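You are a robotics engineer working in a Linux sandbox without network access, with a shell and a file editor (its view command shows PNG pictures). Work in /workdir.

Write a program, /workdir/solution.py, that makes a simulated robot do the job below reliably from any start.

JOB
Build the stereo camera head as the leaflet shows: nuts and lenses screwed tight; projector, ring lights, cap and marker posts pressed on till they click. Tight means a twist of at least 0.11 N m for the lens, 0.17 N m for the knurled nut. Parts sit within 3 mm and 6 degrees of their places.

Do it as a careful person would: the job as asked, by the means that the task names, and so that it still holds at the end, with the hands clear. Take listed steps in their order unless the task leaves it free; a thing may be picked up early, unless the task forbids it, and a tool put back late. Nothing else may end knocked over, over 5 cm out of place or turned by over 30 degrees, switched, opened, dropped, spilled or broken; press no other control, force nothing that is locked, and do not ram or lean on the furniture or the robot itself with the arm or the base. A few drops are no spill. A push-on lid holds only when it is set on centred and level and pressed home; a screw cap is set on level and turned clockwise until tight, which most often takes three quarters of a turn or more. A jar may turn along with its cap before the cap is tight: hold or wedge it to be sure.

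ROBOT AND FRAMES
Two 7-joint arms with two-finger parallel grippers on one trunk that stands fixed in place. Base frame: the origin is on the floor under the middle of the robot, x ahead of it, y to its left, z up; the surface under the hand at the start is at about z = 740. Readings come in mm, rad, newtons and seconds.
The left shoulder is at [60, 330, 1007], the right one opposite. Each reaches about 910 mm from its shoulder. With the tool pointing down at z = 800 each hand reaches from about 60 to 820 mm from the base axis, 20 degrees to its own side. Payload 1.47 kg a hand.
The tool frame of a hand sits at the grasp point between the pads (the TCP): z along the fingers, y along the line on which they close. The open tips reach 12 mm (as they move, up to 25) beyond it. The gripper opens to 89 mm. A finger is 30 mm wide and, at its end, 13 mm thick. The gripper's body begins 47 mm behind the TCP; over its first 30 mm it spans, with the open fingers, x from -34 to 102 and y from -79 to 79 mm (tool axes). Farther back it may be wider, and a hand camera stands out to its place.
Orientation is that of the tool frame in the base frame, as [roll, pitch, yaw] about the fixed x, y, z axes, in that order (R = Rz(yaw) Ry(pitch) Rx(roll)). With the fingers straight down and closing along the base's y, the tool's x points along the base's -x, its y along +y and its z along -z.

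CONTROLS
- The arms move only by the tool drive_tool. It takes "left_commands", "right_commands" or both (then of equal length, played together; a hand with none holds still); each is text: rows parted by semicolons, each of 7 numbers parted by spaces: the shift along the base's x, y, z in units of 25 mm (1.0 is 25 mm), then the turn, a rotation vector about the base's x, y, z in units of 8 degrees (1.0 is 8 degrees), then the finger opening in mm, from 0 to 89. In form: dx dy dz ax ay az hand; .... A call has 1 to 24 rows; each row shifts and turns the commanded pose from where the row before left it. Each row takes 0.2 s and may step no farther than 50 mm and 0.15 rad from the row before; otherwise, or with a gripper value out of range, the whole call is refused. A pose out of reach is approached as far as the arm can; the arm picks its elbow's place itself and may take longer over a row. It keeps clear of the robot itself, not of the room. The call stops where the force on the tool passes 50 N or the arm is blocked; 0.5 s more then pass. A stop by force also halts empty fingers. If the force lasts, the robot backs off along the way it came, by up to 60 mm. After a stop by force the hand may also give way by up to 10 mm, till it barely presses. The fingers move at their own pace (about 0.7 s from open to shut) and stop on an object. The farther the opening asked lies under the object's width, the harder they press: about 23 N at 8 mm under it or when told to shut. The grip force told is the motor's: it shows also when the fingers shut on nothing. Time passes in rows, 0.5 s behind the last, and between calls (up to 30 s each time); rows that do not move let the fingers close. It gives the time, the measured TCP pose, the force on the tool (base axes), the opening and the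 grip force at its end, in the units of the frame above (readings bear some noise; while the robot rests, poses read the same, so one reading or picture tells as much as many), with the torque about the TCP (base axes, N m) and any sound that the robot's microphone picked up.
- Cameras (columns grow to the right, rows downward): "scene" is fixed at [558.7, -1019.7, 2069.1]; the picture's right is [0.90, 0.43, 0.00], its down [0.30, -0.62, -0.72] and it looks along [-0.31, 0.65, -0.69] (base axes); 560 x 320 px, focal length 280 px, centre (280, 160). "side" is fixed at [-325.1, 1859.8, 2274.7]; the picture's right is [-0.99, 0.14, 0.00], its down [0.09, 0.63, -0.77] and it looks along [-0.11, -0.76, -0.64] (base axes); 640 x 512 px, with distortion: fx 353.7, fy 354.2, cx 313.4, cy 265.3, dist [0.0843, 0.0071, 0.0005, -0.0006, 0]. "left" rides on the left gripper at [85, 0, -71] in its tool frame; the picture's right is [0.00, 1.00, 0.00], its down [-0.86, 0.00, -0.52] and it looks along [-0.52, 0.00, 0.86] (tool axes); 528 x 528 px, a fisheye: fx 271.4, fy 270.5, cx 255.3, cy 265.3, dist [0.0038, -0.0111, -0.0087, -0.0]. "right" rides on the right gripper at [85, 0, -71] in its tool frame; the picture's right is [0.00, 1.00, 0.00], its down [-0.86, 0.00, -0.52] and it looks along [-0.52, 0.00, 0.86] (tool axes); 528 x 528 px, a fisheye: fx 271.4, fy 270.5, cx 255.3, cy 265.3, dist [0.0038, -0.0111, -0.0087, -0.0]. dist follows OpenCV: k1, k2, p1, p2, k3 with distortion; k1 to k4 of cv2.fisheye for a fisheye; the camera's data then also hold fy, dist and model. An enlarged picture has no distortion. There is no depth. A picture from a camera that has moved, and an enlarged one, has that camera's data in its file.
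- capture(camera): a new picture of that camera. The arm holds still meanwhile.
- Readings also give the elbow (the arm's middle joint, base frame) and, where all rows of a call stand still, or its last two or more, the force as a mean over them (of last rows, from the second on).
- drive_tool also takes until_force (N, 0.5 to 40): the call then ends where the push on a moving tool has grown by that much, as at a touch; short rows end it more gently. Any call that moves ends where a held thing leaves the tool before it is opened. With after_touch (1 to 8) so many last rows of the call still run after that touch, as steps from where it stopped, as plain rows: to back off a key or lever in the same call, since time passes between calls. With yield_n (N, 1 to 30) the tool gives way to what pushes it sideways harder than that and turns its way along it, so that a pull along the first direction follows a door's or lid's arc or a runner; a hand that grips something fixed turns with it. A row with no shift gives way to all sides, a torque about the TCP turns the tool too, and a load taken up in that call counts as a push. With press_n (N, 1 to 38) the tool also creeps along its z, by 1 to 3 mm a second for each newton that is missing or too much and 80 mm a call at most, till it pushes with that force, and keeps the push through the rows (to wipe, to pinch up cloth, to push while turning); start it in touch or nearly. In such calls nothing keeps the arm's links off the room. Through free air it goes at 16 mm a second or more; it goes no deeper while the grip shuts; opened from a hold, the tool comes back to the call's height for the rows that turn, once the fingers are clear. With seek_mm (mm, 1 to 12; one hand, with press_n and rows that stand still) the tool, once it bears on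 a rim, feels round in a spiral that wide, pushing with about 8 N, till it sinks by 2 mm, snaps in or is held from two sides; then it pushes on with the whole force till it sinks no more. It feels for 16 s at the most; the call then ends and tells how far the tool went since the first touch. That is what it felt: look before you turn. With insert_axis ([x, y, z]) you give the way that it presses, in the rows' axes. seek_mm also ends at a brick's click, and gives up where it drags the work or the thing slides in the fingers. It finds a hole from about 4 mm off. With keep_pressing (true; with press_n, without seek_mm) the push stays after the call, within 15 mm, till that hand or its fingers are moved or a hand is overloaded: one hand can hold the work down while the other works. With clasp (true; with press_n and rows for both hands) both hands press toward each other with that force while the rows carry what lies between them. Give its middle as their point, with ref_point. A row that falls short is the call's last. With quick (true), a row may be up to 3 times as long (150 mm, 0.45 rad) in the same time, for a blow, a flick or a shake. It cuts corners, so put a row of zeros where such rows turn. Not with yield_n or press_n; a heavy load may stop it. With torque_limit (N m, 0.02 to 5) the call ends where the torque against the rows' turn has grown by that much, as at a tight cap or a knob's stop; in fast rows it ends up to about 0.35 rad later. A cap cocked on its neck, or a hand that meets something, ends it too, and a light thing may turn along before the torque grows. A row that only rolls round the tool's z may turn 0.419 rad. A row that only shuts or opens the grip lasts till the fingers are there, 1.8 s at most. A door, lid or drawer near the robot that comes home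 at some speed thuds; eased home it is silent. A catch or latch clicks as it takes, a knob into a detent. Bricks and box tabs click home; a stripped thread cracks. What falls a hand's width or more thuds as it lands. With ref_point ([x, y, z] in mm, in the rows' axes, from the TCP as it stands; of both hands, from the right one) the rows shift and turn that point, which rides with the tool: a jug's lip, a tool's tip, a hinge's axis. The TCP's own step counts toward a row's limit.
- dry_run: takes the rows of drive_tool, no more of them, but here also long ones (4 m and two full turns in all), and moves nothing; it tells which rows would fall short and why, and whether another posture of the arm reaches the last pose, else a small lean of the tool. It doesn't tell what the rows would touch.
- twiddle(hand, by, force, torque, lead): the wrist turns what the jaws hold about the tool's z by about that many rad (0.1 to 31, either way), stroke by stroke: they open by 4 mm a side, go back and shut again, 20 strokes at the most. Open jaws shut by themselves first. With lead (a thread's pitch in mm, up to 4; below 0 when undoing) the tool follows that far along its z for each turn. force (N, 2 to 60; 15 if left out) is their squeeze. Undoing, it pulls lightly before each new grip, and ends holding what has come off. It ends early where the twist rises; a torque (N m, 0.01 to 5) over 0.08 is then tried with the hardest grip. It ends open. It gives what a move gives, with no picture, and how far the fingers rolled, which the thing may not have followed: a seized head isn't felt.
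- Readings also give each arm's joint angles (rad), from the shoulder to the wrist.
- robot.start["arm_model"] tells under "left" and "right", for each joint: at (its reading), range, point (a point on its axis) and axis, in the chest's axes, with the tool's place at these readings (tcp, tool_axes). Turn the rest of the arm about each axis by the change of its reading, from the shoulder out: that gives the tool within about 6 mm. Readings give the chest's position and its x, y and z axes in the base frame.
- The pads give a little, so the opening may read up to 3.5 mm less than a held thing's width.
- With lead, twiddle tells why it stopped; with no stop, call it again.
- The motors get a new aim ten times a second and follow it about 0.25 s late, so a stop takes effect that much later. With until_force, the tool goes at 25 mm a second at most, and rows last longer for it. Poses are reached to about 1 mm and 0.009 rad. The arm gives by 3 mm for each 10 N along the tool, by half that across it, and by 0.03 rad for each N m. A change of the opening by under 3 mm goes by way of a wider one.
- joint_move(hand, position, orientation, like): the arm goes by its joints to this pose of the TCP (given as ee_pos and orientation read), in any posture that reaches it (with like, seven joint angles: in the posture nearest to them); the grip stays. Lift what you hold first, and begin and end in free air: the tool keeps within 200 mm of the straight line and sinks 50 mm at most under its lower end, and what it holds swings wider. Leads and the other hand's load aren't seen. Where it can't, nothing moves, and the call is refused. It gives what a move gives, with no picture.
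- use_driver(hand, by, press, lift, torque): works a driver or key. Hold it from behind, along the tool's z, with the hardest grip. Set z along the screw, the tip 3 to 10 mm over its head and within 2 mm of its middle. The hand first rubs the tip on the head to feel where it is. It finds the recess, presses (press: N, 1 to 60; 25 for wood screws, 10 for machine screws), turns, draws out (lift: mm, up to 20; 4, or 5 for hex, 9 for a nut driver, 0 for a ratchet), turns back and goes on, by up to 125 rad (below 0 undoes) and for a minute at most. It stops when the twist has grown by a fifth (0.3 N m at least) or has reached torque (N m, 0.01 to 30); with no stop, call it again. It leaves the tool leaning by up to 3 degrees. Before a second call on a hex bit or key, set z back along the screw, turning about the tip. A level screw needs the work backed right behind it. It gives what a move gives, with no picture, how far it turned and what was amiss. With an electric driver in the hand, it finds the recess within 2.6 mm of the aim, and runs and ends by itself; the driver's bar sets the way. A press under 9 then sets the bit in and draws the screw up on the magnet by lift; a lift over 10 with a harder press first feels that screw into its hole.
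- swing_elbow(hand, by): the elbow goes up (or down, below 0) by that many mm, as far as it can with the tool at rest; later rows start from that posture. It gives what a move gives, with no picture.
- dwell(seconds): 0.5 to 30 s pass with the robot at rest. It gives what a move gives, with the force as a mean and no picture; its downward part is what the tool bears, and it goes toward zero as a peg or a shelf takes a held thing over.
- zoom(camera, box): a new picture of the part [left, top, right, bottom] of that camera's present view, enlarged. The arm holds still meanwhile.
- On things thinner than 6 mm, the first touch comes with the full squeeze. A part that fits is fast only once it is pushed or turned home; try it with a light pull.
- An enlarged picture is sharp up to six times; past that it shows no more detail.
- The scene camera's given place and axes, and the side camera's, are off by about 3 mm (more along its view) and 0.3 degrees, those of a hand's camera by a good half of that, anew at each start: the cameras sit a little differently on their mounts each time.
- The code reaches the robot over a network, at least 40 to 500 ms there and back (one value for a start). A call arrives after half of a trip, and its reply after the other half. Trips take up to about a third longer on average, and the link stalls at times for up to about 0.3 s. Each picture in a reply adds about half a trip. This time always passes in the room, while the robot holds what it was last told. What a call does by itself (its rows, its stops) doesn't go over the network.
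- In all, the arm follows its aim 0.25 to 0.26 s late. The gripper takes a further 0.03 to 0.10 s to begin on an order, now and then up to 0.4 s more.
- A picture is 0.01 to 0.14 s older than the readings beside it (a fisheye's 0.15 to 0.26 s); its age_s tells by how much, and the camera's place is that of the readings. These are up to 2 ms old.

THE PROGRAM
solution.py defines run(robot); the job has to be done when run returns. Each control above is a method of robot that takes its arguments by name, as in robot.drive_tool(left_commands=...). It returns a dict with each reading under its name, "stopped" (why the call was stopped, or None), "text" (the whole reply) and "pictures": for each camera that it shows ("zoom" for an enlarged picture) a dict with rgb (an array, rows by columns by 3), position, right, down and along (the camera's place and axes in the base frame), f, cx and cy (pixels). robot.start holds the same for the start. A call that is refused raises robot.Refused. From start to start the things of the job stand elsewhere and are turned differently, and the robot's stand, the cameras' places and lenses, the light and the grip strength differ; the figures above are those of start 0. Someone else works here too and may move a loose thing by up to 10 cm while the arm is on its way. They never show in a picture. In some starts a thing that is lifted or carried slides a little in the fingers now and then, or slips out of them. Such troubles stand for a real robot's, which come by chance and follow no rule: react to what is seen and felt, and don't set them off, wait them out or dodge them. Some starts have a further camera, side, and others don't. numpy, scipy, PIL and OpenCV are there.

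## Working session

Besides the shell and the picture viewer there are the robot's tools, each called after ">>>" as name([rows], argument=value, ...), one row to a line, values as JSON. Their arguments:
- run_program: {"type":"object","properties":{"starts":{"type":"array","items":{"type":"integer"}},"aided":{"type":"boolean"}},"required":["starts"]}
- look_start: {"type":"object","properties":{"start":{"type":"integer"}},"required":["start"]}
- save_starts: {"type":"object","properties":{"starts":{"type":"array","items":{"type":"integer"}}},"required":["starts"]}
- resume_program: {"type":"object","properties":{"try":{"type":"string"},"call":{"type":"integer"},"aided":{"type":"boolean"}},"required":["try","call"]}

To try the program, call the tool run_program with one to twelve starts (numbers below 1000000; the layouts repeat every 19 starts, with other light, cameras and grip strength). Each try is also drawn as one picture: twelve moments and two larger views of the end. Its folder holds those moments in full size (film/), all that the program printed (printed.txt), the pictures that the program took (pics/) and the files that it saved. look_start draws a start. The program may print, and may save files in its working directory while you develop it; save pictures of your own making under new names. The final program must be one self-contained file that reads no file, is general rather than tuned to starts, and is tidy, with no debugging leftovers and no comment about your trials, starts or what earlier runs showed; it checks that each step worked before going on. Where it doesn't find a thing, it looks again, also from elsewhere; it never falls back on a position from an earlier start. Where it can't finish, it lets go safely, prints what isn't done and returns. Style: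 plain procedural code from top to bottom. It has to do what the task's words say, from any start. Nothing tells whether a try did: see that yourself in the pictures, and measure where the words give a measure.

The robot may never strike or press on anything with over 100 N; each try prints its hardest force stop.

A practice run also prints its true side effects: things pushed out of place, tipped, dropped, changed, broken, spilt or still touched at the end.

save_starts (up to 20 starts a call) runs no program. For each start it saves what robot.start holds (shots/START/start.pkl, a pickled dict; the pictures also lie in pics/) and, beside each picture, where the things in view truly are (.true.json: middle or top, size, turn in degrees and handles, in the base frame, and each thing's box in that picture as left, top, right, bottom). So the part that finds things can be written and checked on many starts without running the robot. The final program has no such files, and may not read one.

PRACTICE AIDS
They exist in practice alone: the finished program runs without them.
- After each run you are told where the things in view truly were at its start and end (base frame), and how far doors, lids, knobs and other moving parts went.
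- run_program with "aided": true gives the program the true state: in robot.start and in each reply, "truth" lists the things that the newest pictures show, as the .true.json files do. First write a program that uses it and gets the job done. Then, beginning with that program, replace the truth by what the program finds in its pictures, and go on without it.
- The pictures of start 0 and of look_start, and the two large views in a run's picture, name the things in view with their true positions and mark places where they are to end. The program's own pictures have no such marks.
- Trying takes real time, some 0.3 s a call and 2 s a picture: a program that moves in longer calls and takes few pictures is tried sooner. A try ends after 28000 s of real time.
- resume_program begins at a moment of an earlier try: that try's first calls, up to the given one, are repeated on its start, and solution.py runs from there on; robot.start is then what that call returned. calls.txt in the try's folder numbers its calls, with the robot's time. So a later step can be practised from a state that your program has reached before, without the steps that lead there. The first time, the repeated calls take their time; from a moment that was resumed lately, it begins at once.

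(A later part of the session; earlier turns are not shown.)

```bash
cd /workdir; cat src/a_head.py
```

```text
"""Builds the stereo camera head with a two-armed robot.

The hand cameras find the parts by matching edge models of them. Every part is then
looked at closely, gripped, measured in the fingers, set on its place by touch, and
checked. Lengths are in mm, forces in N, angles in degrees unless said otherwise.
"""
from functools import lru_cache
from itertools import product
from types import SimpleNamespace as Record

import cv2
import numpy as np
from scipy.spatial.transform import Rotation

SIDE = {"left": 1, "right": -1}
UP = np.array([0.0, 0.0, 1.0])
WORK_AREA = (210, 860, -560, 560)
MAP_CORNER, MAP_CELL, MAP_SIZE = (60, -760), 2.0, (470, 760)
# Room for the hand, from ample to tight: gap to other things, gap to the gripped part, cost.
MARGINS = ((8, 8, 0), (4, 6, 6), (2, 3.5, 20))
TONES = ("white", "dark", "red", "teal", "light")

# What is known of the robot and of the table.
state = Record(robot=None, reading={}, clicked=False, table=740.0, hands={}, worker="left",
               body=None, built=[], things=[], fixtures=[], doubt=0.0)


class Trouble(Exception):
    """A step did not work out."""


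# ------------------------------------------------------------------ poses

def turn(axis, degrees):
    return Rotation.from_euler(axis, degrees, degrees=True).as_matrix()


def pose(position, rotation=np.eye(3)):
    matrix = np.eye(4)
    matrix[:3, :3], matrix[:3, 3] = rotation, position
    return matrix


def apply(matrix, points):
    return np.asarray(points, float) @ matrix[:3, :3].T + matrix[:3, 3]


def shifted(matrix, shift):
    return pose(matrix[:3, 3] + shift, matrix[:3, :3])


def raised(matrix, height):
    return shifted(matrix, UP * height)


def heading(matrix):
    return np.degrees(np.arctan2(matrix[1, 0], matrix[0, 0]))


def tilt(matrix):
    return np.degrees(np.arccos(np.clip(matrix[2, 2], -1, 1)))


def turn_between(first, second):
    """The rotation vector, in rad, that leads from one pose's attitude to the other's."""
    return Rotation.from_matrix(second[:3, :3] @ first[:3, :3].T).as_rotvec()


def apart(first, second):
    """The distance between two poses, seen from above."""
    return np.linalg.norm(first[:2, 3] - second[:2, 3])


def fingers_down(yaw, lean=0.0):
    """A tool attitude. At yaw 0 the camera is on the robot's side; a positive lean raises it."""
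    return turn("z", yaw) @ turn("y", lean) @ np.diag([-1.0, 1.0, -1.0])


# ------------------------------------------------------------------ shapes
# A shape holds edges (point, direction), solids that hide what is behind them
# (boxes, upright rods, balls), and spots of known colour.

SHAPE_COLUMNS = {"edges": 6, "boxes": 6, "rods": 5, "balls": 4, "spots": 4}


def shape(*pieces, **rows):
    return {key: np.vstack([np.reshape(piece.get(key, []), (-1, width)) for piece in (*pieces, rows)])
            for key, width in SHAPE_COLUMNS.items()}


def moved(piece, x, y, z):
    shift = {"edges": [x, y, z, 0, 0, 0], "boxes": [x, y, z] * 2, "rods": [x, y, 0, z, z],
             "balls": [x, y, z, 0], "spots": [x, y, z, 0]}
    return {key: piece[key] + shift[key] for key in SHAPE_COLUMNS}


def line(start, end):
    start, span = np.array(start, float), np.subtract(end, start)
    length = np.linalg.norm(span)
    count = int(np.sqrt(length) * 1.6) + 1
    steps = (np.arange(count)[:, None] + 0.75) / (count + 0.5)
    return shape(edges=np.c_[start + steps * span, np.tile(span / length, (count, 1))])


def frame(x0, x1, y0, y1, z):
    corners = [(x0, y0, z), (x1, y0, z), (x1, y1, z), (x0, y1, z)]
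    return shape(*(line(corners[i - 1], corners[i]) for i in range(4)))


def round_trip(count):
    angles = (np.arange(count) + 0.5) * 2 * np.pi / count
    return np.cos(angles), np.sin(angles)


def circle(radius, z):
    cos, sin = round_trip(int(np.sqrt(radius) * 9))
    return shape(edges=np.c_[radius * cos, radius * sin, z + 0 * cos, -sin, cos, 0 * cos])


def block(x0, x1, y0, y1, z0, z1):
    return shape(frame(x0, x1, y0, y1, z1), boxes=[x0, y0, z0, x1, y1, z1])


def cube(half_x, half_y, height):
    """A block with all its edges, which are slightly rounded."""
    x, y = half_x - 0.25, half_y - 0.25
    uprights = [line((i * x, j * y, 0), (i * x, j * y, height)) for i in (-1, 1) for j in (-1, 1)]
    return shape(block(-x, x, -y, y, 0.25, height - 0.25), frame(-x, x, -y, y, 0.25), *uprights)


def rod(radius, z0, z1, bevel=0.0):
    return shape(circle(radius, z0), circle(radius - bevel, z1), rods=[0, 0, radius, z0, z1])


def paint(tone, radius, z, count=8):
    cos, sin = round_trip(count)
    return shape(spots=np.c_[radius * cos, radius * sin, z + 0 * cos, TONES.index(tone) + 0 * cos])


def dabs(tone, *points):
    return shape(spots=[(*point, TONES.index(tone)) for point in points])


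EYES = [(0, -64), (0, 64)]
STUDS = [(8, -120.3), (8, 120.3)]
PEGS = [(50, -30), (-50, -110), (-50, 100)]

STUD = shape(rod(3, 0.3, 14.8), circle(1.8, 16))
PEG = shape(circle(2.2, 10.5), frame(-11, 11, -10.5, 10.5, 0), rods=[0, 0, 3, 0, 9])
BODY = shape(
    shape(*(line((x, -106, 22), (x, 106, 22)) for x in (-29, 29)), boxes=[-29, -106, 0, 29, 106, 22]),
    block(-29, 29, -134.9, -105.6, 0, 38), block(-29, 29, 105.6, 134.9, 0, 38),
    frame(-18.8, 18.8, -13.8, 13.8, 22),
    *(frame(-18.8, 18.8, y - 18.8, y + 18.8, 22) for _, y in EYES),
    *(moved(STUD, x, y, 38) for x, y in STUDS),
    *(block(*sorted((np.sign(x) * 29, np.sign(x) * 60.8)), y - 10.6, y + 10.6, 0, 8) for x, y in PEGS),
    *(moved(shape(circle(2.2, 10.5), rods=[0, 0, 3, 0, 9]), x, y, 8) for x, y in PEGS),
    dabs("light", *((x, y, 38) for x in (-20, 20) for y in (-120, 120))))
PLATE = shape(
    block(-29, 29, -135, 135, 0, 8), circle(11.9, 8),
    *(moved(shape(circle(15.3, 8), circle(22.9, 8), circle(26.6, 8), paint("teal", 19, 8, 4),
                  paint("light", 24.8, 8, 4)), x, y, 0) for x, y in EYES),
    *(moved(circle(3.65, 8), x, y, 0) for x, y in STUDS),
    dabs("teal", *((x, y, 8) for x in (-20, 20) for y in (-120, -25, 25, 120))),
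    dabs("teal", *((-x, y, 8) for x, y in STUDS)))
MODULE = shape(cube(18, 18, 30), rod(14.55, 30, 42.1), circle(11.5, 42.1), paint("light", 13, 42, 4),
               paint("teal", 21, 30, 4), paint("dark", 4, 42, 4))
PROJECTOR = shape(cube(18, 12.8, 30), rod(11, 30, 50.3, 1.2), circle(7, 50.3), paint("dark", 6, 50, 4),
                  dabs("red", *((x, y, 30) for x in (-15, 15) for y in (-9, 0, 9))))
NUT = shape(rod(12.4, 4.2, 17, 0.15), circle(3.5, 17), rod(7.5, 0, 4), paint("light", 8, 17))
LENS = shape(rod(16.05, 5.2, 38.8, 0.3), circle(16.05, 20), circle(11.85, 39.3), rod(11, 0, 5),
             paint("dark", 14, 39), paint("dark", 6, 39, 4))
RING = shape(rod(27, 0.2, 14), circle(17.1, 14), paint("white", 18.7, 14, 7), paint("white", 25.5, 14))
CAP = shape(rod(14.5, 0.4, 12.6, 0.1), paint("white", 11, 12.6), paint("white", 1.5, 12.6, 4))
POST = shape(rod(6.95, -0.2, 58), paint("light", 4, 80.5, 4), paint("dark", 7, 25), paint("dark", 7, 45),
             balls=[0, 0, 71.8, 9.5])
RACK = shape(boxes=[-18, -26, -8, 18, 26, 0], rods=[0, 0, 3, 0, 10])


def kind(form, size, symmetry, hold=None, seat=0.0, rim=0.0, base=None, pitch=0.0, torque=0.0, clicks=False):
    """size: half widths and height; symmetry: the turn after which it looks the same, 0 if round;
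    hold: the height at which it is gripped and how far the fingertips reach past that;
    seat and rim: the height of its foot over the table when it is home and when it first
    meets its base; base: what it goes onto, and at which height that stands."""
    return Record(shape=form, size=size, symmetry=symmetry, hold=hold, seat=seat, rim=rim, base=base,
                  pitch=pitch, torque=torque, clicks=clicks)


KINDS = {
    "face plate": kind(PLATE, (29, 135, 8), 360, (5, 3.8), 38, 58),
    "ring light": kind(RING, (27, 27, 14), 0, (9, 5.5), 47, 84.5, (LENS, 45.5), clicks=True),
    "camera module": kind(MODULE, (18, 18, 42), 90, (25, 7.5), 8, 22),
    "projector": kind(PROJECTOR, (18, 13, 50), 180, (25, 7.5), 8, 22, clicks=True),
    "lens": kind(LENS, (16, 16, 39), 0, (25, 10), 45.5, 50, (MODULE, 8), pitch=0.75, torque=0.17),
    "marker post": kind(POST, (9.5, 9.5, 81), 0, (71.8, 13), 8, 18.5, (PEG, 8), clicks=True),
    "cap": kind(CAP, (14.5, 14.5, 12.6), 0, (8, 5.5), 48.5, 58, (PROJECTOR, 8), clicks=True),
    "nut": kind(NUT, (12.4, 12.4, 17), 0, (11, 6.3), 46, 54, (STUD, 38), pitch=1.0, torque=0.25),
}

# The leaflet's steps: each part with its place on the body.
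STEPS = [("projector", (0, 0)), *(("camera module", eye) for eye in EYES), ("face plate", (0, 0)),
         *(("nut", stud) for stud in STUDS), *(("lens", eye) for eye in EYES), ("cap", (0, 0)),
         *(("ring light", eye) for eye in EYES), *(("marker post", peg) for peg in PEGS)]


def tip_reach(gap):
    """How far the fingertips stand beyond the TCP at this opening."""
    return np.sqrt(56.3 ** 2 - ((gap - 17) / 2) ** 2) - 31.1


def hand_boxes(gap):
    """The fingers, their links, the housing, its side levers, its plug, the camera and the wrist."""
    inner, tip = gap / 2, tip_reach(gap)
    return np.array([[-15, inner, tip - 44, 15, inner + 13, tip], [-15, -inner - 13, tip - 44, 15, -inner, tip],
                     [-16, inner, -50, 16, inner + 33, tip - 42], [-16, -inner - 33, -50, 16, -inner, tip - 42],
                     [-31, -52, -180, 31, 52, -46], [-11, -87, -95, 11, 87, -46],
                     [-58, -20, -135, -30, 20, -84], [35, -22, -135, 111, 22, -65], [-45, -45, -290, 45, 45, -140]])


def outline(form, eye):
    """A shape's edges together with the rims of its rods and balls as seen from the eye."""
    parts = [form["edges"]]
    for x, y, radius, z0, z1 in form["rods"]:
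        away = eye[:2] - (x, y)
        spread = np.arccos(min(radius / (np.linalg.norm(away) + 1e-9), 1))
        for angle in np.arctan2(away[1], away[0]) + np.array([-spread, spread]):
            at = (x + radius * np.cos(angle), y + radius * np.sin(angle))
            parts.append(line((*at, z0), (*at, z1))["edges"])
    for *centre, radius in form["balls"]:
        view = eye - centre
        distance = np.linalg.norm(view)
        axes = np.linalg.svd(view[None])[2][[1, 2, 0]]
        rim = circle(radius * np.sqrt(1 - (radius / distance) ** 2), 0)["edges"]
        parts.append(np.c_[rim[:, :3] @ axes + centre + view * (radius / distance) ** 2, rim[:, 3:] @ axes])
    return np.vstack(parts)


def hidden(form, points, eye, margin):
    """Which points the shape's solids, grown by the margin, hide from the eye."""
    ray = eye - points
    ray[np.abs(ray) < 1e-6] = 1e-6
    result = np.zeros(len(points), bool)
    for box in form["boxes"]:
        low, high = (box[:3] - margin - points) / ray, (box[3:] + margin - points) / ray
        enter, leave = np.minimum(low, high).max(1), np.maximum(low, high).min(1)
        result |= (enter < leave) & (leave > 0) & (enter < 1)
    for x, y, radius, z0, z1 in form["rods"]:
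        offset = points[:, :2] - (x, y)
        a, b = (ray[:, :2] ** 2).sum(1), (offset * ray[:, :2]).sum(1)
        root = np.sqrt(np.maximum(b * b - a * ((offset ** 2).sum(1) - (radius + margin) ** 2), 0))
        low, high = (z0 - margin - points[:, 2]) / ray[:, 2], (z1 + margin - points[:, 2]) / ray[:, 2]
        enter = np.maximum((-b - root) / a, np.minimum(low, high))
        leave = np.minimum((-b + root) / a, np.maximum(low, high))
        result |= (enter < leave) & (leave > 0) & (enter < 1)
    for *centre, radius in form["balls"]:
        along = np.clip(((centre - points) * ray).sum(1) / (ray ** 2).sum(1), 0, 1)
        result |= np.linalg.norm(points + along[:, None] * ray - centre, axis=1) < radius + margin
    return result


# ------------------------------------------------------------------ reading pictures

def camera_pose(picture):
    left, _, right = np.linalg.svd(np.array([picture["right"], picture["down"], picture["along"]], float).T)
    return pose(picture["position"], left @ right)


def make_view(hand, picture, blockers):
    """A pinhole picture with its camera; blockers are (shape, pose) pairs that stand in the way."""
    image = cv2.GaussianBlur(picture["rgb"].astype(np.float32), (0, 0), 0.8)
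    pixels = image[::6, ::6].reshape(-1, 3) + 1
    level = pixels.mean(1)
    usual = np.percentile(level, 65)
    plain = (np.ptp(pixels, axis=1) < 0.16 * level) & (level > 0.6 * usual) & (level < 1.4 * usual)
    return Record(hand=hand, image=image, blockers=blockers, mount=camera_pose(picture),
                  grey=np.median(pixels[plain] if plain.sum() > 100 else pixels, axis=0),
                  focal=picture["f"], centre=np.array([picture["cx"], picture["cy"]]))


def screened(view, *blockers):
    return Record(**{**vars(view), "blockers": [*view.blockers, *blockers]})


def camera_of(view):
    return view.mount @ state.hands[view.hand].camera_error


def project(view, points):
    local = apply(np.linalg.inv(camera_of(view)), points)
    return local[..., :2] / np.maximum(local[..., 2:], 1.0) * view.focal + view.centre


def in_picture(view, pixels):
    return ((pixels > 3) & (pixels < np.array(view.image.shape[1::-1]) - 4)).all(-1)


def sample(image, pixels):
    return cv2.remap(image, pixels.astype(np.float32), None, cv2.INTER_LINEAR, borderMode=cv2.BORDER_REPLICATE)


def tones(view, colours):
    """How well colours fit each of TONES, from 0 to 1, judged against the table's grey."""
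    red, green, blue = np.moveaxis(colours / view.grey + 0.02, -1, 0)
    level = (red + green + blue) / 3
    warm, cool = (red - green) / (red + green), (blue - red) / (blue + red)
    neutral = (0.14 - np.abs(cool)) / 0.06
    return np.clip([np.minimum((level - 1.0) / 0.2, neutral), (0.8 - level) / 0.2, (warm - 0.1) / 0.15,
                    np.minimum((cool - 0.04) / 0.06, (1.1 - level) / 0.2),
                    np.minimum((level - 0.6) / 0.2, neutral)], 0, 1)


def in_sight(view, form, place, points):
    """Which points, given in the frame of the shape at this place, the picture shows."""
    eye, world = camera_of(view)[:3, 3], apply(place, points)
    seen = in_picture(view, project(view, world)) & ~hidden(form, points, apply(np.linalg.inv(place), eye), -0.45)
    for blocker, blocker_place in view.blockers:
        back = np.linalg.inv(blocker_place)
        seen &= ~hidden(blocker, apply(back, world), apply(back, eye), 1.0)
    return seen


def edge_misfits(view, form, place, reach):
    """Looks for the shape's edges up to reach mm from where they should be. Gives the edge
    points, the direction in which each is measured, its misfit in mm and its clarity."""
    eye = camera_of(view)[:3, 3]
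    edges = outline(form, apply(np.linalg.inv(place), eye))
    edges = edges[in_sight(view, form, place, edges[:, :3])]
    points, along = apply(place, edges[:, :3]), edges[:, 3:] @ place[:3, :3].T
    if len(points) < 6:
        return np.zeros((0, 3)), np.zeros((0, 3)), np.zeros(0), np.zeros(0)
    across = np.cross(along, points - eye)
    across /= np.linalg.norm(across, axis=1, keepdims=True) + 1e-9
    pixels = project(view, points)
    tangent = project(view, points + 0.01 * along) - pixels
    tangent /= np.linalg.norm(tangent, axis=1, keepdims=True) + 1e-12
    normal = tangent[:, ::-1] * (1, -1)
    scale = ((project(view, points + 0.01 * across) - pixels) * normal).sum(1) / 0.01
    span = np.maximum(reach * np.abs(scale), 1.5)[:, None]
    steps = np.arange(-span.max() - 1.5, span.max() + 1.5, 0.5)
    track = pixels[:, None] + steps[:, None] * normal[:, None]
    profile = np.mean([sample(view.image, track + k * tangent[:, None]) for k in (-2, -1, 0, 1, 2)], axis=0)
    slope = np.sqrt(((profile[:, 2:] - profile[:, :-2]) ** 2).mean(2)) * 130 / view.grey.mean()
    before, peak, after, steps = slope[:, :-2], slope[:, 1:-1], slope[:, 2:], steps[2:-2]
    merit = np.sqrt(np.minimum(peak, 25)) * np.exp(-(steps / span) ** 2)
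    merit *= (peak >= before) & (peak > after) & (np.abs(steps) <= span)
    best = np.arange(len(points)), merit.argmax(1)
    bend = np.minimum(before[best] - 2 * peak[best] + after[best], -1e-6)
    offset = steps[best[1]] + 0.25 * np.clip((before[best] - after[best]) / bend, -2, 2)
    clarity = np.clip((peak[best] - 1.5) / 4, 0, 1) * (merit[best] > 0)
    return points, across, offset / scale, clarity


def twist_rows(points, across, place):
    """How a small shift (mm) and turn (rad) of a frame, in its own axes, moves edges across."""
    return np.c_[across @ place[:3, :3], np.cross(points - place[:3, 3], across) @ place[:3, :3]]


def twisted(place, twist):
    return place @ pose(twist[:3], Rotation.from_rotvec(twist[3:]).as_matrix())


def twist_to(place, other):
    step = np.linalg.inv(place) @ other
    return np.r_[step[:3, 3], Rotation.from_matrix(step[:3, :3]).as_rotvec()]


def solve_robustly(rows, misfits, clarity, reach, drift, leeway):
    """The step that best removes the misfits while the total drift stays within its leeway."""
    step, stiffness = np.zeros(len(drift)), (0.5 / leeway) ** 2
    for _ in range(8):
        weights = clarity / (1 + ((misfits - rows @ step) / (0.25 * reach + 0.05)) ** 2)
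        step = np.linalg.solve(rows.T @ (rows * weights[:, None]) + np.diag(stiffness),
                               rows.T @ (weights * misfits) - stiffness * drift)
    return step


def leeway_of(x, y, z, roll, pitch, yaw):
    return np.maximum(np.r_[x, y, z, np.radians([roll, pitch, yaw])], 1e-5)


def narrowing(reach):
    return [reach * 0.62 ** k for k in range(12) if reach * 0.62 ** k > 0.7] + [0.7]


def fit(form, start, views, leeway, reach, axes=np.eye(3), pivot=(0, 0, 0)):
    """Moves the shape till its edges lie on those in the pictures. The leeway tells how freely
    it may shift along the axes, and turn about them at the pivot."""
    handle = first = pose(apply(start, pivot), axes)
    to_shape = np.linalg.inv(handle) @ start
    for width in narrowing(reach):
        found = [edge_misfits(view, form, handle @ to_shape, width) for view in views]
        points, across, misfits, clarity = (np.concatenate(column) for column in zip(*found))
        rows = twist_rows(points, across, handle)
        handle = twisted(handle, solve_robustly(rows, misfits, clarity, width, twist_to(first, handle), leeway))
    return handle @ to_shape


def best_fit(form, starts, view, leeway, reach, enough=0.7, **options):
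    """Fits from one start after another till the likeness is enough. Gives the best pose and its likeness."""
    best = None, -1.0
    for start in starts:
        place = fit(form, start, [view], leeway, reach, **options)
        best = max(best, (place, likeness(form, place, [view])), key=lambda pair: pair[1])
        if best[1] > enough:
            break
    return best


def nudged(place, step):
    """A pose, and the poses a step aside from it."""
    return [shifted(place, (x, y, 0)) for x, y in product((0, -step, step), repeat=2)]


def fit_cameras(views, start):
    """Finds the body's pose together with the way each hand camera really sits on its mount.
    The arm's reading for each picture may be a little off as well."""
    sources, columns = [*SIDE, *range(len(views))], []
    for number, view in enumerate(views):
        seen, score = best_fit(BODY, nudged(start, 5), view, leeway_of(10, 10, 10, 1, 1, 2), 6.0)
        points, across, misfits, clarity = edge_misfits(view, BODY, seen, 0.7)
        body_rows, own = twist_rows(points, across, start), -twist_rows(points, across, camera_of(view))
        rows = np.hstack([body_rows, *(own * (source in (view.hand, number)) for source in sources)])
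        weights = (score > 0.6) * clarity / (1 + (misfits / 0.25) ** 2)
        columns.append((rows, misfits + body_rows @ twist_to(start, seen), weights))
    leeway = np.r_[leeway_of(10, 10, 0.1, 0.03, 0.03, 5), np.tile(leeway_of(1.7, 1.7, 2.5, 0.17, 0.17, 0.17), 2),
                   np.tile(leeway_of(0.4, 0.4, 0.4, 0.12, 0.12, 0.12), len(views))]
    twists = solve_robustly(*map(np.concatenate, zip(*columns)), np.inf, 0 * leeway, leeway).reshape(-1, 6)
    for arm, twist in zip(state.hands.values(), twists[1:]):
        arm.camera_error = twisted(arm.camera_error, twist)
    return twisted(start, twists[0])


def likeness(form, place, views):
    """The share of the shape's edges that the pictures show just where they should be."""
    found, looked_for = 0.0, 10.0
    for view in views:
        _, _, misfits, clarity = edge_misfits(view, form, place, 0.7)
        pixel = np.linalg.norm(place[:3, 3] - view.mount[:3, 3]) / view.focal
        found += (clarity / (1 + (misfits / max(0.4, 0.9 * pixel)) ** 4)).sum()
        looked_for += len(misfits)
    return found / looked_for


def colour_match(form, place, views):
    """The share of right spots for that colour of the shape which fits the pictures worst."""
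    marks = {}
    for view in views:
        spots = form["spots"][in_sight(view, form, place, form["spots"][:, :3])]
        if len(spots):
            fits = tones(view, sample(view.image, project(view, apply(place, spots[:, :3]))[None])[0])
            for tone, row in zip(spots[:, 3].astype(int), fits.T):
                marks.setdefault(tone, []).append(row[tone])
    return min((np.mean(row) for row in marks.values()), default=0.0)


def plan_maps(views, area, cell, z):
    """Edge directions and tones on a level plane, averaged over the pictures that show it."""
    x, y = np.meshgrid(np.arange(area[0], area[1], cell), np.arange(area[2], area[3], cell), indexing="ij")
    grid = np.dstack([x, y, z + 0 * x])
    total, count = np.zeros((2 + len(TONES), *x.shape), np.float32), np.zeros(x.shape, np.float32)
    for view in views:
        rows, columns = np.nonzero(in_picture(view, project(view, grid[::8, ::8])))
        if len(rows) == 0:
            continue
        window = tuple(slice(max(8 * line.min() - 8, 0), 8 * line.max() + 8) for line in (rows, columns))
        pixels = project(view, grid[window])
        inside = in_picture(view, pixels)
        blur = 0.4 * cell * view.focal / (camera_of(view)[2, 3] - z)
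        top = sample(cv2.GaussianBlur(view.image, (0, 0), blur), pixels)
        gx, gy = (cv2.Sobel(top / view.grey, cv2.CV_32F, j, i, scale=1 / 8) for i, j in ((1, 0), (0, 1)))
        xx, yy, xy = (np.einsum("ijk,ijk->ij", a, b) / 3 for a, b in ((gx, gx), (gy, gy), (gx, gy)))
        layers = np.concatenate([np.array([xx - yy, 2 * xy]) / (xx + yy + 0.025 ** 2), tones(view, top)])
        total[(slice(None), *window)] += inside * layers
        count[window] += inside
    return total / np.maximum(count, 1)


def marks_from_above(form, place):
    """The level edges and the spots of a shape that show from all round above it."""
    back = np.linalg.inv(place)
    edges = outline(form, apply(back, (0.1, 0.1, 400)))
    edges = edges[np.abs(edges[:, 3:] @ place[2, :3]) < 0.5]
    eyes = apply(back, [(150 * cos, 150 * sin, 400) for cos, sin in zip(*round_trip(5))])
    edges, spots = (rows[np.mean([hidden(form, rows[:, :3], eye, -0.45) for eye in eyes], axis=0) < limit]
                    for rows, limit in ((edges, 0.3), (form["spots"], 0.5)))
    return edges[::len(edges) // 120 + 1], spots


def candidates(spec, search, rest, count):
    """The likeliest poses of a thing in the area of a search, each with a rough score;
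    rest is the pose in which it would lie at the origin."""
    area = search.area
    cell, border = (2.5, 60) if spec.size[1] > 100 else (1.25, 36)
    edges, spots = marks_from_above(spec.shape, rest)
    upright = tilt(rest) < 1
    best = best_yaw = None

    def layers_at(point):
        key = cell, 2 * round(point[2] / 2)
        if key not in search.maps:
            wide = np.add(area, np.array([-1, 1, -1, 1]) * border * cell)
            search.maps[key] = plan_maps(search.views, wide, cell, state.table + key[1]).astype(np.float32)
        i, j = np.rint(point[:2] / cell).astype(int) + border
        return search.maps[key][:, i:i - 2 * border, j:j - 2 * border]

    for yaw in np.arange(0, max(spec.symmetry, 1) if upright else 360, 2.5 if cell > 2 else 7.5):
        place = pose((0, 0, 0), turn("z", yaw)) @ rest
        score = 0
        for point, along in zip(apply(place, edges[:, :3]), edges[:, 3:] @ place[:3, :3].T):
            layers, (u, v) = layers_at(point), along[:2].astype(np.float32)
            score = score + (v * v - u * u) * layers[0] - 2 * u * v * layers[1]
        score = np.maximum(score / len(edges), 0)
        for tone in set(spots[:, 3].astype(int)):
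            chosen = apply(place, spots[spots[:, 3] == tone, :3])
            score *= 0.15 + 0.85 * sum(layers_at(point)[2 + tone] for point in chosen) / len(chosen)
        if best is None:
            best, best_yaw = score, np.zeros(score.shape)
        best_yaw[score > best] = yaw
        best = np.maximum(best, score)
    result, near = [], int(spec.size[0] / cell)
    for _ in range(count):
        i, j = np.unravel_index(best.argmax(), best.shape)
        if best[i, j] < 0.12:
            break
        found = pose((area[0] + i * cell, area[2] + j * cell, state.table), turn("z", best_yaw[i, j]))
        result.append((found @ rest, best[i, j]))
        best[max(i - near, 0):i + near, max(j - near, 0):j + near] = 0
    return result
```

```bash
cd /workdir; sed -n 1,520p src/b_head.py
```

```text
# ------------------------------------------------------------------ free room

def assembly():
    """The body with all that has been built onto it."""
    return shape(BODY, *(moved(KINDS[name].shape, *spot, KINDS[name].seat) for name, spot in state.built))


def plate_is_on():
    return any(name == "face plate" for name, _ in state.built)


def seat_of(name, spot):
    return state.body @ pose((*spot, KINDS[name].seat))


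def middle_of(spec, place):
    return apply(place, (0, 0, spec.size[2] / 2))


def solid_corners(form):
    """For each solid of a shape, points that span it."""
    cos, sin = round_trip(16)
    for box in form["boxes"]:
        yield list(product(*box.reshape(2, 3).T))
    rods = [*form["rods"], *((x, y, radius, z - radius, z + radius) for x, y, z, radius in form["balls"])]
    for x, y, radius, z0, z1 in rods:
        yield np.vstack([np.c_[x + radius * cos, y + radius * sin, z + 0 * cos] for z in (z0, z1)])


def map_cells(points):
    cells = np.rint((np.asarray(points)[..., :2] - MAP_CORNER) / MAP_CELL).astype(np.int32)
    return np.clip(cells, 0, np.array(MAP_SIZE) - 1)


def height_map(but=None, margin=0.0):
    """The height of all known things but one, each widened by the margin."""
    pieces = [(KINDS[thing.name].shape, thing.pose) for thing in state.things if thing is not but]
    pieces += [(assembly(), state.body), *state.fixtures]
    solids = [apply(place, corners) for form, place in pieces for corners in solid_corners(form)]
    heights = np.full(MAP_SIZE, state.table, np.float32)
    for corners in sorted(solids, key=lambda points: points[:, 2].max()):
        cv2.fillConvexPoly(heights, cv2.convexHull(map_cells(corners)[:, ::-1].astype(np.int32)),
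                           corners[:, 2].max() + 1.5)
    width = 2 * round(margin / MAP_CELL) + 1
    return cv2.dilate(heights, cv2.getStructuringElement(cv2.MORPH_ELLIPSE, (width, width)))


def height_at(heights, points):
    cells = map_cells(points)
    return heights[cells[..., 0], cells[..., 1]]


def room_under(points, place, heights):
    """How far these points of a frame could sink from this place before they met something."""
    world = apply(place, points)
    return (world[:, 2] - height_at(heights, world)).min()


def box_points(box, spacing):
    lines = [np.linspace(low, high, int((high - low) / spacing) + 2) for low, high in zip(box[:3], box[3:])]
    return np.array(list(product(*lines)))


@lru_cache(maxsize=None)
def hand_points(*gaps):
    """Points that fill the hand, with its fingers at each of these openings."""
    fingers = [box_points(box, 7) for gap in gaps for box in hand_boxes(gap)[:4]]
    return np.vstack(fingers + [box_points(box, 11) for box in hand_boxes(gaps[0])[4:]])


def part_points(name):
    x, y, height = KINDS[name].size
    return box_points((-x, -y, 0, x, y, height), 9)


def shoulder_of(hand):
    return np.add(state.reading["chest position"], (60, 330 * SIDE[hand], 0))


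def spare_reach(hand, tool):
    """How much farther the arm could stretch with its tool in this pose."""
    x, y, z = apply(np.linalg.inv(tool), shoulder_of(hand))
    return 645 - np.hypot(z + 247, np.hypot(x, y) - 76)


def yaw_of(tool):
    return np.degrees(np.arctan2(-tool[0, 1], tool[1, 1]))


def bearing(hand, tool):
    x, y, _ = apply(tool, (0, 0, -247)) - shoulder_of(hand)
    return np.degrees(np.arctan2(y, x))


def wrist_turn(hand, tool):
    """The turn of the wrist joint for this pose; its range runs from 10 to 370."""
    return (SIDE[hand] * (yaw_of(tool) - bearing(hand, tool)) - 10) % 360 + 10


# ------------------------------------------------------------------ moving and looking

def call(control, **arguments):
    reply = getattr(state.robot, control)(**arguments)
    state.reading.update(reply)
    state.clicked |= "snap" in str(reply.get("heard"))
    return reply


def tool_pose(hand):
    attitude = Rotation.from_euler("xyz", state.reading[hand + "_orientation"]).as_matrix()
    return pose(state.reading[hand + "_ee_pos"], attitude)


def gap_of(hand):
    return state.reading[hand + "_finger_gap"]


def joints_of(hand):
    return state.reading[hand + "_joint angles"]


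def row(shift, spin, opening):
    return " ".join(f"{value:.4f}" for value in (*np.divide(shift, 25), *np.degrees(spin) / 8, min(opening, 89)))


def play(hand, rows, goal, **options):
    """Plays rows that lead to the goal, and notes where the hand is aimed afterwards: each landing
    is a little off by chance, so the aim is taken from several. Gives why it stopped, if it did."""
    arm = state.hands[hand]
    for first in range(0, len(rows), 24):
        reply = call("drive_tool", **{hand + "_commands": ";".join(rows[first:first + 24])}, **options)
        if reply["stopped"]:
            break
    arm.landings = 1 if reply["stopped"] or "press_n" in options else arm.landings + 1
    trust = 0.0 if "out of reach" in reply["text"] and arm.landings > 1 else max(1 / arm.landings, 0.25)
    arm.aim = twisted(goal, trust * twist_to(goal, tool_pose(hand)))
    if arm.load and (gap_of(hand) < 5 or "left the tool" in str(reply["stopped"])):
        name, arm.load = arm.load.thing.name, None
        raise Trouble(f"the {name} slipped out of the fingers")
    return reply["stopped"]


def drive(hand, *path, opening=None, stride=45.0, pause=0, **options):
    """Drives a hand through poses in straight lines. Gives why it stopped, if it did."""
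    arm = state.hands[hand]
    arm.opening = arm.opening if opening is None else opening
    rows, last = [], arm.aim
    for goal in path:
        shift, spin = goal[:3, 3] - last[:3, 3], turn_between(last, goal)
        count = int(max(np.linalg.norm(shift) / stride, np.linalg.norm(spin) / 0.14)) + 1
        rows += [row(shift / count, spin / count, arm.opening)] * count
        last = goal
    rows += [row((0, 0, 0), (0, 0, 0), arm.opening)] * pause
    return play(hand, rows, last, **options)


def set_fingers(hand, opening):
    drive(hand, opening=opening, pause=1)


def route(hand, goal):
    """Poses along the straight way, turning in the direction that the wrist allows."""
    start = state.hands[hand].aim
    wound = wrist_turn(hand, start)
    wound += 360 * round((np.degrees(joints_of(hand)[6]) + 182 - wound) / 360)
    swing = SIDE[hand] * (wrist_turn(hand, goal) - wound) + bearing(hand, goal) - bearing(hand, start)
    lean = turn_between(start, pose(goal[:3, 3], turn("z", -swing) @ goal[:3, :3]))
    shift = goal[:3, 3] - start[:3, 3]
    count = int(max(np.linalg.norm(shift) / 35, (np.radians(abs(swing)) + np.linalg.norm(lean)) / 0.135)) + 1
    return [pose(start[:3, 3] + share * shift,
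                 turn("z", share * swing) @ Rotation.from_rotvec(share * lean).as_matrix() @ start[:3, :3])
            for share in np.linspace(0, 1, count + 1)]


def cross(hand, goal, opening=None):
    """Goes up, and across till it is over a pose, with the hand and its load clear of all things."""
    arm = state.hands[hand]
    path = route(hand, goal)
    if state.body is not None:
        points = hand_points(round(gap_of(hand)), round(opening or arm.opening))
        if arm.load:
            points = np.vstack([points, apply(arm.load.hold, part_points(arm.load.thing.name))])
        heights = height_map(arm.load and arm.load.thing, 16)
        if apart(arm.aim, goal) > 30:
            heights = np.maximum(heights, state.table + 45)
        level = max(place[2, 3] + 10 - room_under(points, place, heights) for place in path)
        path = [raised(place, max(level - place[2, 3], 0)) for place in path]
    if path[0][2, 3] > arm.aim[2, 3] + 2 and drive(hand, path[0], stride=20):
        raise Trouble("the hand was stopped on its way up")
    if drive(hand, *path[1:], opening=opening, pause=1):
        raise Trouble("the hand was stopped on its way")


def park(hand):
    """Takes a hand out of the way. A lifted elbow keeps the shoulder off the end of its range."""
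    arm, side = state.hands[hand], SIDE[hand]
    if not arm.parked:
        cross(hand, pose((380, 350 * side, state.table + 260), fingers_down(70 * side)))
        if abs(joints_of(hand)[0]) > 0.8:
            call("swing_elbow", hand=hand, by=200)
            arm.aim, arm.landings = tool_pose(hand), 1
        arm.parked = True


def travel(hand, goal, opening=None, must_arrive=True):
    """Goes up, across and down to a pose."""
    arm = state.hands[hand]
    arm.parked, state.worker = False, hand
    cross(hand, goal, opening)
    if abs(joints_of(hand)[0]) > 2.6:
        park(hand)
        arm.parked = False
        cross(hand, goal, opening)
    if apart(tool_pose(hand), goal) > 8:
        if must_arrive:
            raise Trouble("the arm does not reach that far")
    elif arm.aim[2, 3] > goal[2, 3] + 2 and drive(hand, goal, stride=20, pause=1):
        raise Trouble("the hand was stopped on its way down")


def make_way_for(hand):
    park("left" if hand == "right" else "right")


def nearer_hand(point):
    return "left" if point[1] > 0 else "right"


def zoom(hand, box):
    picture = call("zoom", camera=hand, box=[int(value) for value in np.clip(box, 0, 527)])["pictures"]["zoom"]
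    return make_view(hand, picture, [(shape(boxes=hand_boxes(gap_of(hand))[:6]), tool_pose(hand))])


def look(hand, centre, radius):
    """An enlarged picture, from the hand's fisheye camera, of what lies round a point."""
    arm = state.hands[hand]
    x, y, z = local = apply(np.linalg.inv(tool_pose(hand) @ arm.mount), centre)
    angle = np.arctan2(np.hypot(x, y), z)
    bent = angle * (1 + np.dot(arm.lens["dist"][:4], angle ** np.array([2, 4, 6, 8])))
    pixel = np.array([x, y]) / (np.hypot(x, y) + 1e-9) * bent * arm.lens["f"] + (arm.lens["cx"], arm.lens["cy"])
    half = np.clip(arm.lens["f"] * np.arctan(radius / np.linalg.norm(local)), 25, 190)
    pixel = np.clip(pixel, half, 527 - half)
    return zoom(hand, [*(pixel - half), *(pixel + half)])


def look_from(hand, centre, radius, wrist, distance, slant):
    """Looks at a point from this distance, with this turn of the wrist, on a ray that slants
    toward the fingers."""
    attitude = fingers_down(SIDE[hand] * wrist + bearing(hand, pose(centre)))
    ray = np.array([-np.sin(np.radians(slant)), 0, np.cos(np.radians(slant))])
    goal = pose(centre - attitude @ (state.hands[hand].mount[:3, 3] + distance * ray), attitude)
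    inward = (shoulder_of(hand) - goal[:3, 3]) * (1, 1, 0)
    while spare_reach(hand, goal) < 30 and np.linalg.norm(inward) > 300:
        goal = shifted(goal, 0.02 * inward)
        inward *= 0.98
    goal = raised(goal, max(15 - room_under(hand_points(89), goal, height_map(margin=16)), 0))
    make_way_for(hand)
    travel(hand, goal, 89, must_arrive=False)
    return look(hand, centre, radius)


# ------------------------------------------------------------------ finding the things

def survey(offset):
    """Pictures of the whole table from high above."""
    views = []
    for x in (315, 575):
        for hand, side in SIDE.items():
            above = pose((x + offset, (205 + offset) * side, state.table + 380), fingers_down(15 * side))
            travel(hand, above, 89, must_arrive=False)
        views += [zoom(hand, (left, 110, left + 203, 300)) for hand in SIDE for left in (75, 232)]
    return Record(views=views, area=WORK_AREA, maps={})


def rests(name, fallen):
    """The poses in which a part stands at first, or in which it may lie after a fall."""
    x, y, height = KINDS[name].size
    if not fallen:
        return [pose((0, 0, 8 if name == "marker post" else 0))]
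    result = [np.eye(4), pose((0, 0, 46 if plate_is_on() else 22))]
    if name != "face plate" and height > x:
        result.append(pose((-height / 2, 0, x), turn("y", 90)))
        if x != y:
            result.append(pose((0, height / 2, y), turn("x", 90)))
    return result


def sightings(spec, search, poses, count):
    """Where the pictures of a search show a thing of this kind, the likeliest first."""
    result = []
    for rest in poses:
        for guess, rough in candidates(spec, search, rest, count + 4):
            views = [view for view in search.views if in_picture(view, project(view, middle_of(spec, guess)))]
            if views:
                place = fit(spec.shape, guess, views, resting_leeway(guess), 3.5)
                score = rough * likeness(spec.shape, place, views) * colour_match(spec.shape, place, views)
                result.append((score, place))
    return [place for score, place in sorted(result, key=lambda pair: -pair[0]) if score > 0.13]


def resting_leeway(place):
    """A standing thing can only be elsewhere or turned; a lying one may also be a little off level."""
    return leeway_of(5, 5, 0, 0, 0, 5) if tilt(place) < 1 else leeway_of(5, 5, 1, 2, 2, 5)


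def known(name):
    return [thing for thing in state.things if thing.name == name]


def lacking(name):
    """How many parts of this kind are neither built in nor known to lie somewhere."""
    return sum(step[0] == name for step in STEPS[len(state.built):]) - len(known(name))


def note_parts(search, names, fallen=False):
    """Adds the lacking parts that a search shows to the known ones."""
    for name in filter(lacking, names):
        spec = KINDS[name]
        for place in sightings(spec, search, rests(name, fallen), lacking(name)):
            on_rack = name == "marker post" and not fallen
            foot = apply(place, part_points(name))[:, 2].min()
            if lacking(name) and height_at(height_map(), middle_of(spec, place)) < foot + (13 if on_rack else 4):
                state.things.append(Record(name=name, pose=place, fast=False))
                if on_rack:
                    state.fixtures.append((RACK, pose(place[:3, 3], state.body[:3, :3])))


def find_body(search):
    """Takes the body's pose from a search, if it shows there."""
    form = assembly()
    for place in sightings(kind(form, (29, 135, 54), 360), search, [np.eye(4)], 0)[:1]:
        if state.body is not None and place[:3, 0] @ state.body[:3, 0] < 0:
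            place = fit(form, place @ pose((0, 0, 0), turn("z", 180)), search.views, resting_leeway(place), 3.5)
        state.body = place


def calibrate():
    """Looks at the body from all sides with both hands to learn how their cameras sit."""
    views = [look_from(hand, state.body[:3, 3] + (0, 20 * side, 22), 150, wrist, 220, 10)
             for hand, side in SIDE.items() for wrist in (70, 185, 300)]
    state.body = level(fit_cameras(views, state.body))


def level(place):
    """The pose laid flat on the table."""
    return pose((*place[:2, 3], state.table), turn("z", heading(place)))


def take_stock(name, spot, last_seen):
    """Finds the body and the loose parts anew, and looks again from elsewhere for what is lacking."""
    for offset in (0, 50, -40):
        search, first_time = survey(offset), state.body is None
        find_body(search)
        if state.body is None:
            continue
        if first_time:
            note_parts(search, KINDS)
            calibrate()
            state.fixtures, search.maps = [], {}
        if first_time or not offset:
            state.things = []
        note_parts(search, KINDS)
        if lacking(name) and last_seen is not None:
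            if look_on_seat(name, spot):
                return
            look_round(name, last_seen)
        note_parts(search, [name], fallen=True)
        if known(name) and (offset or not any(map(lacking, KINDS))):
            return
    raise Trouble(f"the {'body' if state.body is None else name} is nowhere to be seen")


def look_on_seat(name, spot):
    """Looks whether a part that has been lost sight of is on its place already."""
    spec, seat = KINDS[name], seat_of(name, spot)
    view = look_from(nearer_hand(seat[:3, 3]), middle_of(spec, seat), max(90, spec.size[1]), 120, 170, 25)
    thing = Record(name=name, pose=seat, fast=False)
    try:
        inspect(view, thing, spot)
    except Trouble:
        return False
    if colour_match(spec.shape, thing.pose, [view]) > 0.5:
        state.things.append(thing)
    return bool(on_seat(name, spot))


def on_seat(name, spot):
    """The known parts of this kind that sit on this place, well or badly."""
    return [thing for thing in known(name) if apart(thing.pose, seat_of(name, spot)) < 12]


def look_round(name, point):
    """Searches closely, from three sides, round the point where a part was last."""
    centre = np.array([point[0], point[1], state.table])
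    views = [look_from(nearer_hand(point), centre, 170, wrist, 280, 10) for wrist in (70, 170, 270)]
    search = Record(views=views, area=np.repeat(centre[:2], 2) + (-150, 150, -150, 150), maps={})
    for fallen in (False, True):
        note_parts(search, [name], fallen)


def measure_body(view, form):
    """The body slides easily, so it is measured again whenever it is about to be worked on."""
    place, score = best_fit(form, nudged(state.body, 8), view, leeway_of(10, 10, 0.1, 0, 0, 3), 6.0, enough=0.58)
    if score < 0.5:
        raise Trouble("the body is not where it was")
    state.body = level(place)


def measure_thing(hand, thing):
    spec = KINDS[thing.name]
    view = look(hand, middle_of(spec, thing.pose), 14 + max(spec.size[1], 0.55 * spec.size[2], 25))
    view = screened(view, (assembly(), state.body))
    place, score = best_fit(spec.shape, nudged(thing.pose, 4), view, resting_leeway(thing.pose), 4.0, enough=0.65)
    if score < 0.55:
        raise Trouble(f"the {thing.name} is not where it was")
    thing.pose = place


def inspect(view, thing, spot):
    """Measures how a part that has been let go sits on the body. Gives its height over its seat
    if it is centred and upright there, else None."""
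    spec = KINDS[thing.name]
    if thing.name == "face plate":
        measure_body(view, shape(assembly(), moved(PLATE, 0, 0, spec.seat)))
    else:
        measure_body(screened(view, (spec.shape, thing.pose)), assembly())
    seat, view = seat_of(thing.name, spot), screened(view, (assembly(), state.body))
    expected = thing.pose[2, 3] - seat[2, 3]
    heights = sorted(np.arange(0, spec.rim - spec.seat + 3, 2.5), key=lambda height: abs(height - expected))
    starts = [pose(seat[:3, 3] + UP * height, thing.pose[:3, :3]) for height in heights]
    thing.pose, score = best_fit(spec.shape, starts, view, leeway_of(4, 4, 4, 3, 3, 3), 3.0)
    if score < 0.5:
        raise Trouble(f"the {thing.name} is not where it was put")
    if apart(thing.pose, seat) > 2.7 or tilt(thing.pose) > 5:
        return None
    centred = pose((*seat[:2, 3], thing.pose[2, 3]), turn("z", heading(thing.pose)))
    thing.pose = fit(spec.shape, centred, [view], leeway_of(0.15, 0.15, 3, 0, 0, 2), 2.0)
    return thing.pose[2, 3] - seat[2, 3]


# ------------------------------------------------------------------ choosing a grip

@lru_cache(maxsize=None)
def grips(name):
    """Ways to grip a part: the tool's pose in the part's frame, the width held, and a cost."""
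    spec, result = KINDS[name], []
    height, depth = spec.hold
    offsets = (0, -20, 20, -40, 40) if spec.size[1] > 100 else (0, -7, 7)
    leans = (0, -7, 7, -14, 14, -22, 22, -30, 30, -38, 38, -46, 46, -54, 54, -62, 62)
    for yaw, lean, offset, share in product(range(0, 360, 90 if spec.symmetry else 15), leans, offsets, (1, 0.65, 0.3)):
        width = 2 * spec.size[0 if yaw % 180 else 1]
        if width < 75:
            attitude = fingers_down(yaw, lean)
            tool = pose(UP * height + attitude @ (offset, 0, share * depth - tip_reach(width)), attitude)
            result.append(Record(pose=tool, width=width, lean=lean, offset=offset,
                                 family=(yaw % (spec.symmetry or 15), lean, offset, share),
                                 cost=abs(lean) + 14 * abs(offset) / offsets[-1] + 20 * (1 - share)))
    return result


def strain(hand, tool):
    """How awkward a pose is for an arm; infinite if it can't be counted on."""
    spare, wrist, across = spare_reach(hand, raised(tool, 30)), wrist_turn(hand, tool), -SIDE[hand] * tool[1, 3]
    if spare < 14 or not 45 < wrist < 335 or across > 190 or abs(tool[2, 1]) > 0.1 or tool[2, 2] > -0.45:
        return np.inf
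    return 0.6 * max(50 - spare, 0) + 0.03 * abs(wrist - 130) + 0.04 * max(across + 60, 0)


def crowding(tool, width, maps):
    """How tight the room is for the hand in this pose, and how far it may open there."""
    for heights, (_, leeway, cost) in zip(maps, MARGINS):
        opening = round(width + 2 * leeway)
        if room_under(hand_points(opening, round(width)), tool, heights) > 0.6:
            return cost, opening
    return np.inf, None


def plan_move(things, targets, straight=False):
    """Chooses one of the things, rather the first, and a hand and a grip with which it can be brought
    to one of the targets. Doubt, after troubles, lets other choices than the easiest have their turn."""
    options, best, landings, chance = [], None, {}, np.random.default_rng(int(state.doubt))
    for number, thing in enumerate(things):
        maps = [height_map(thing, margin) for margin, _, _ in MARGINS]
        for hand, grip in product(SIDE, grips(thing.name)):
            if not (straight and (grip.lean or grip.offset)):
                cost = grip.cost + strain(hand, thing.pose @ grip.pose) + 30 * number + state.doubt * chance.random()
                options.append((cost, number, hand, grip, maps))
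    for cost, number, hand, grip, maps in sorted(options, key=lambda option: option[0]):
        if cost >= (best.cost if best else np.inf):
            break
        thing = things[number]
        tightness, opening = crowding(thing.pose @ grip.pose, grip.width, maps)
        if opening is None:
            continue
        key = number, hand, grip.family
        if key not in landings:
            landings[key] = landing(hand, thing.name, grip, targets, maps)
        if landings[key] and cost + tightness + landings[key].cost < (best.cost if best else np.inf):
            end = landings[key]
            best = Record(cost=cost + tightness + end.cost, thing=thing, hand=hand, grip=grip, opening=opening,
                          target=end.tool @ np.linalg.inv(grip.pose), release=end.opening)
    return best


def landing(hand, name, grip, targets, maps):
    """The best tool pose in which a part held in this grip can be set on one of the targets."""
    best = None
    for target, yaw in product(targets, range(0, 360, KINDS[name].symmetry or 15)):
        tool = target @ pose((0, 0, 0), turn("z", yaw)) @ grip.pose
        cost = strain(hand, tool)
        if cost < (best.cost if best else np.inf):
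            tightness, opening = crowding(tool, grip.width, maps)
            if cost + tightness < (best.cost if best else np.inf):
                best = Record(cost=cost + tightness, tool=tool, opening=opening)
    return best


def free_spots(thing):
```

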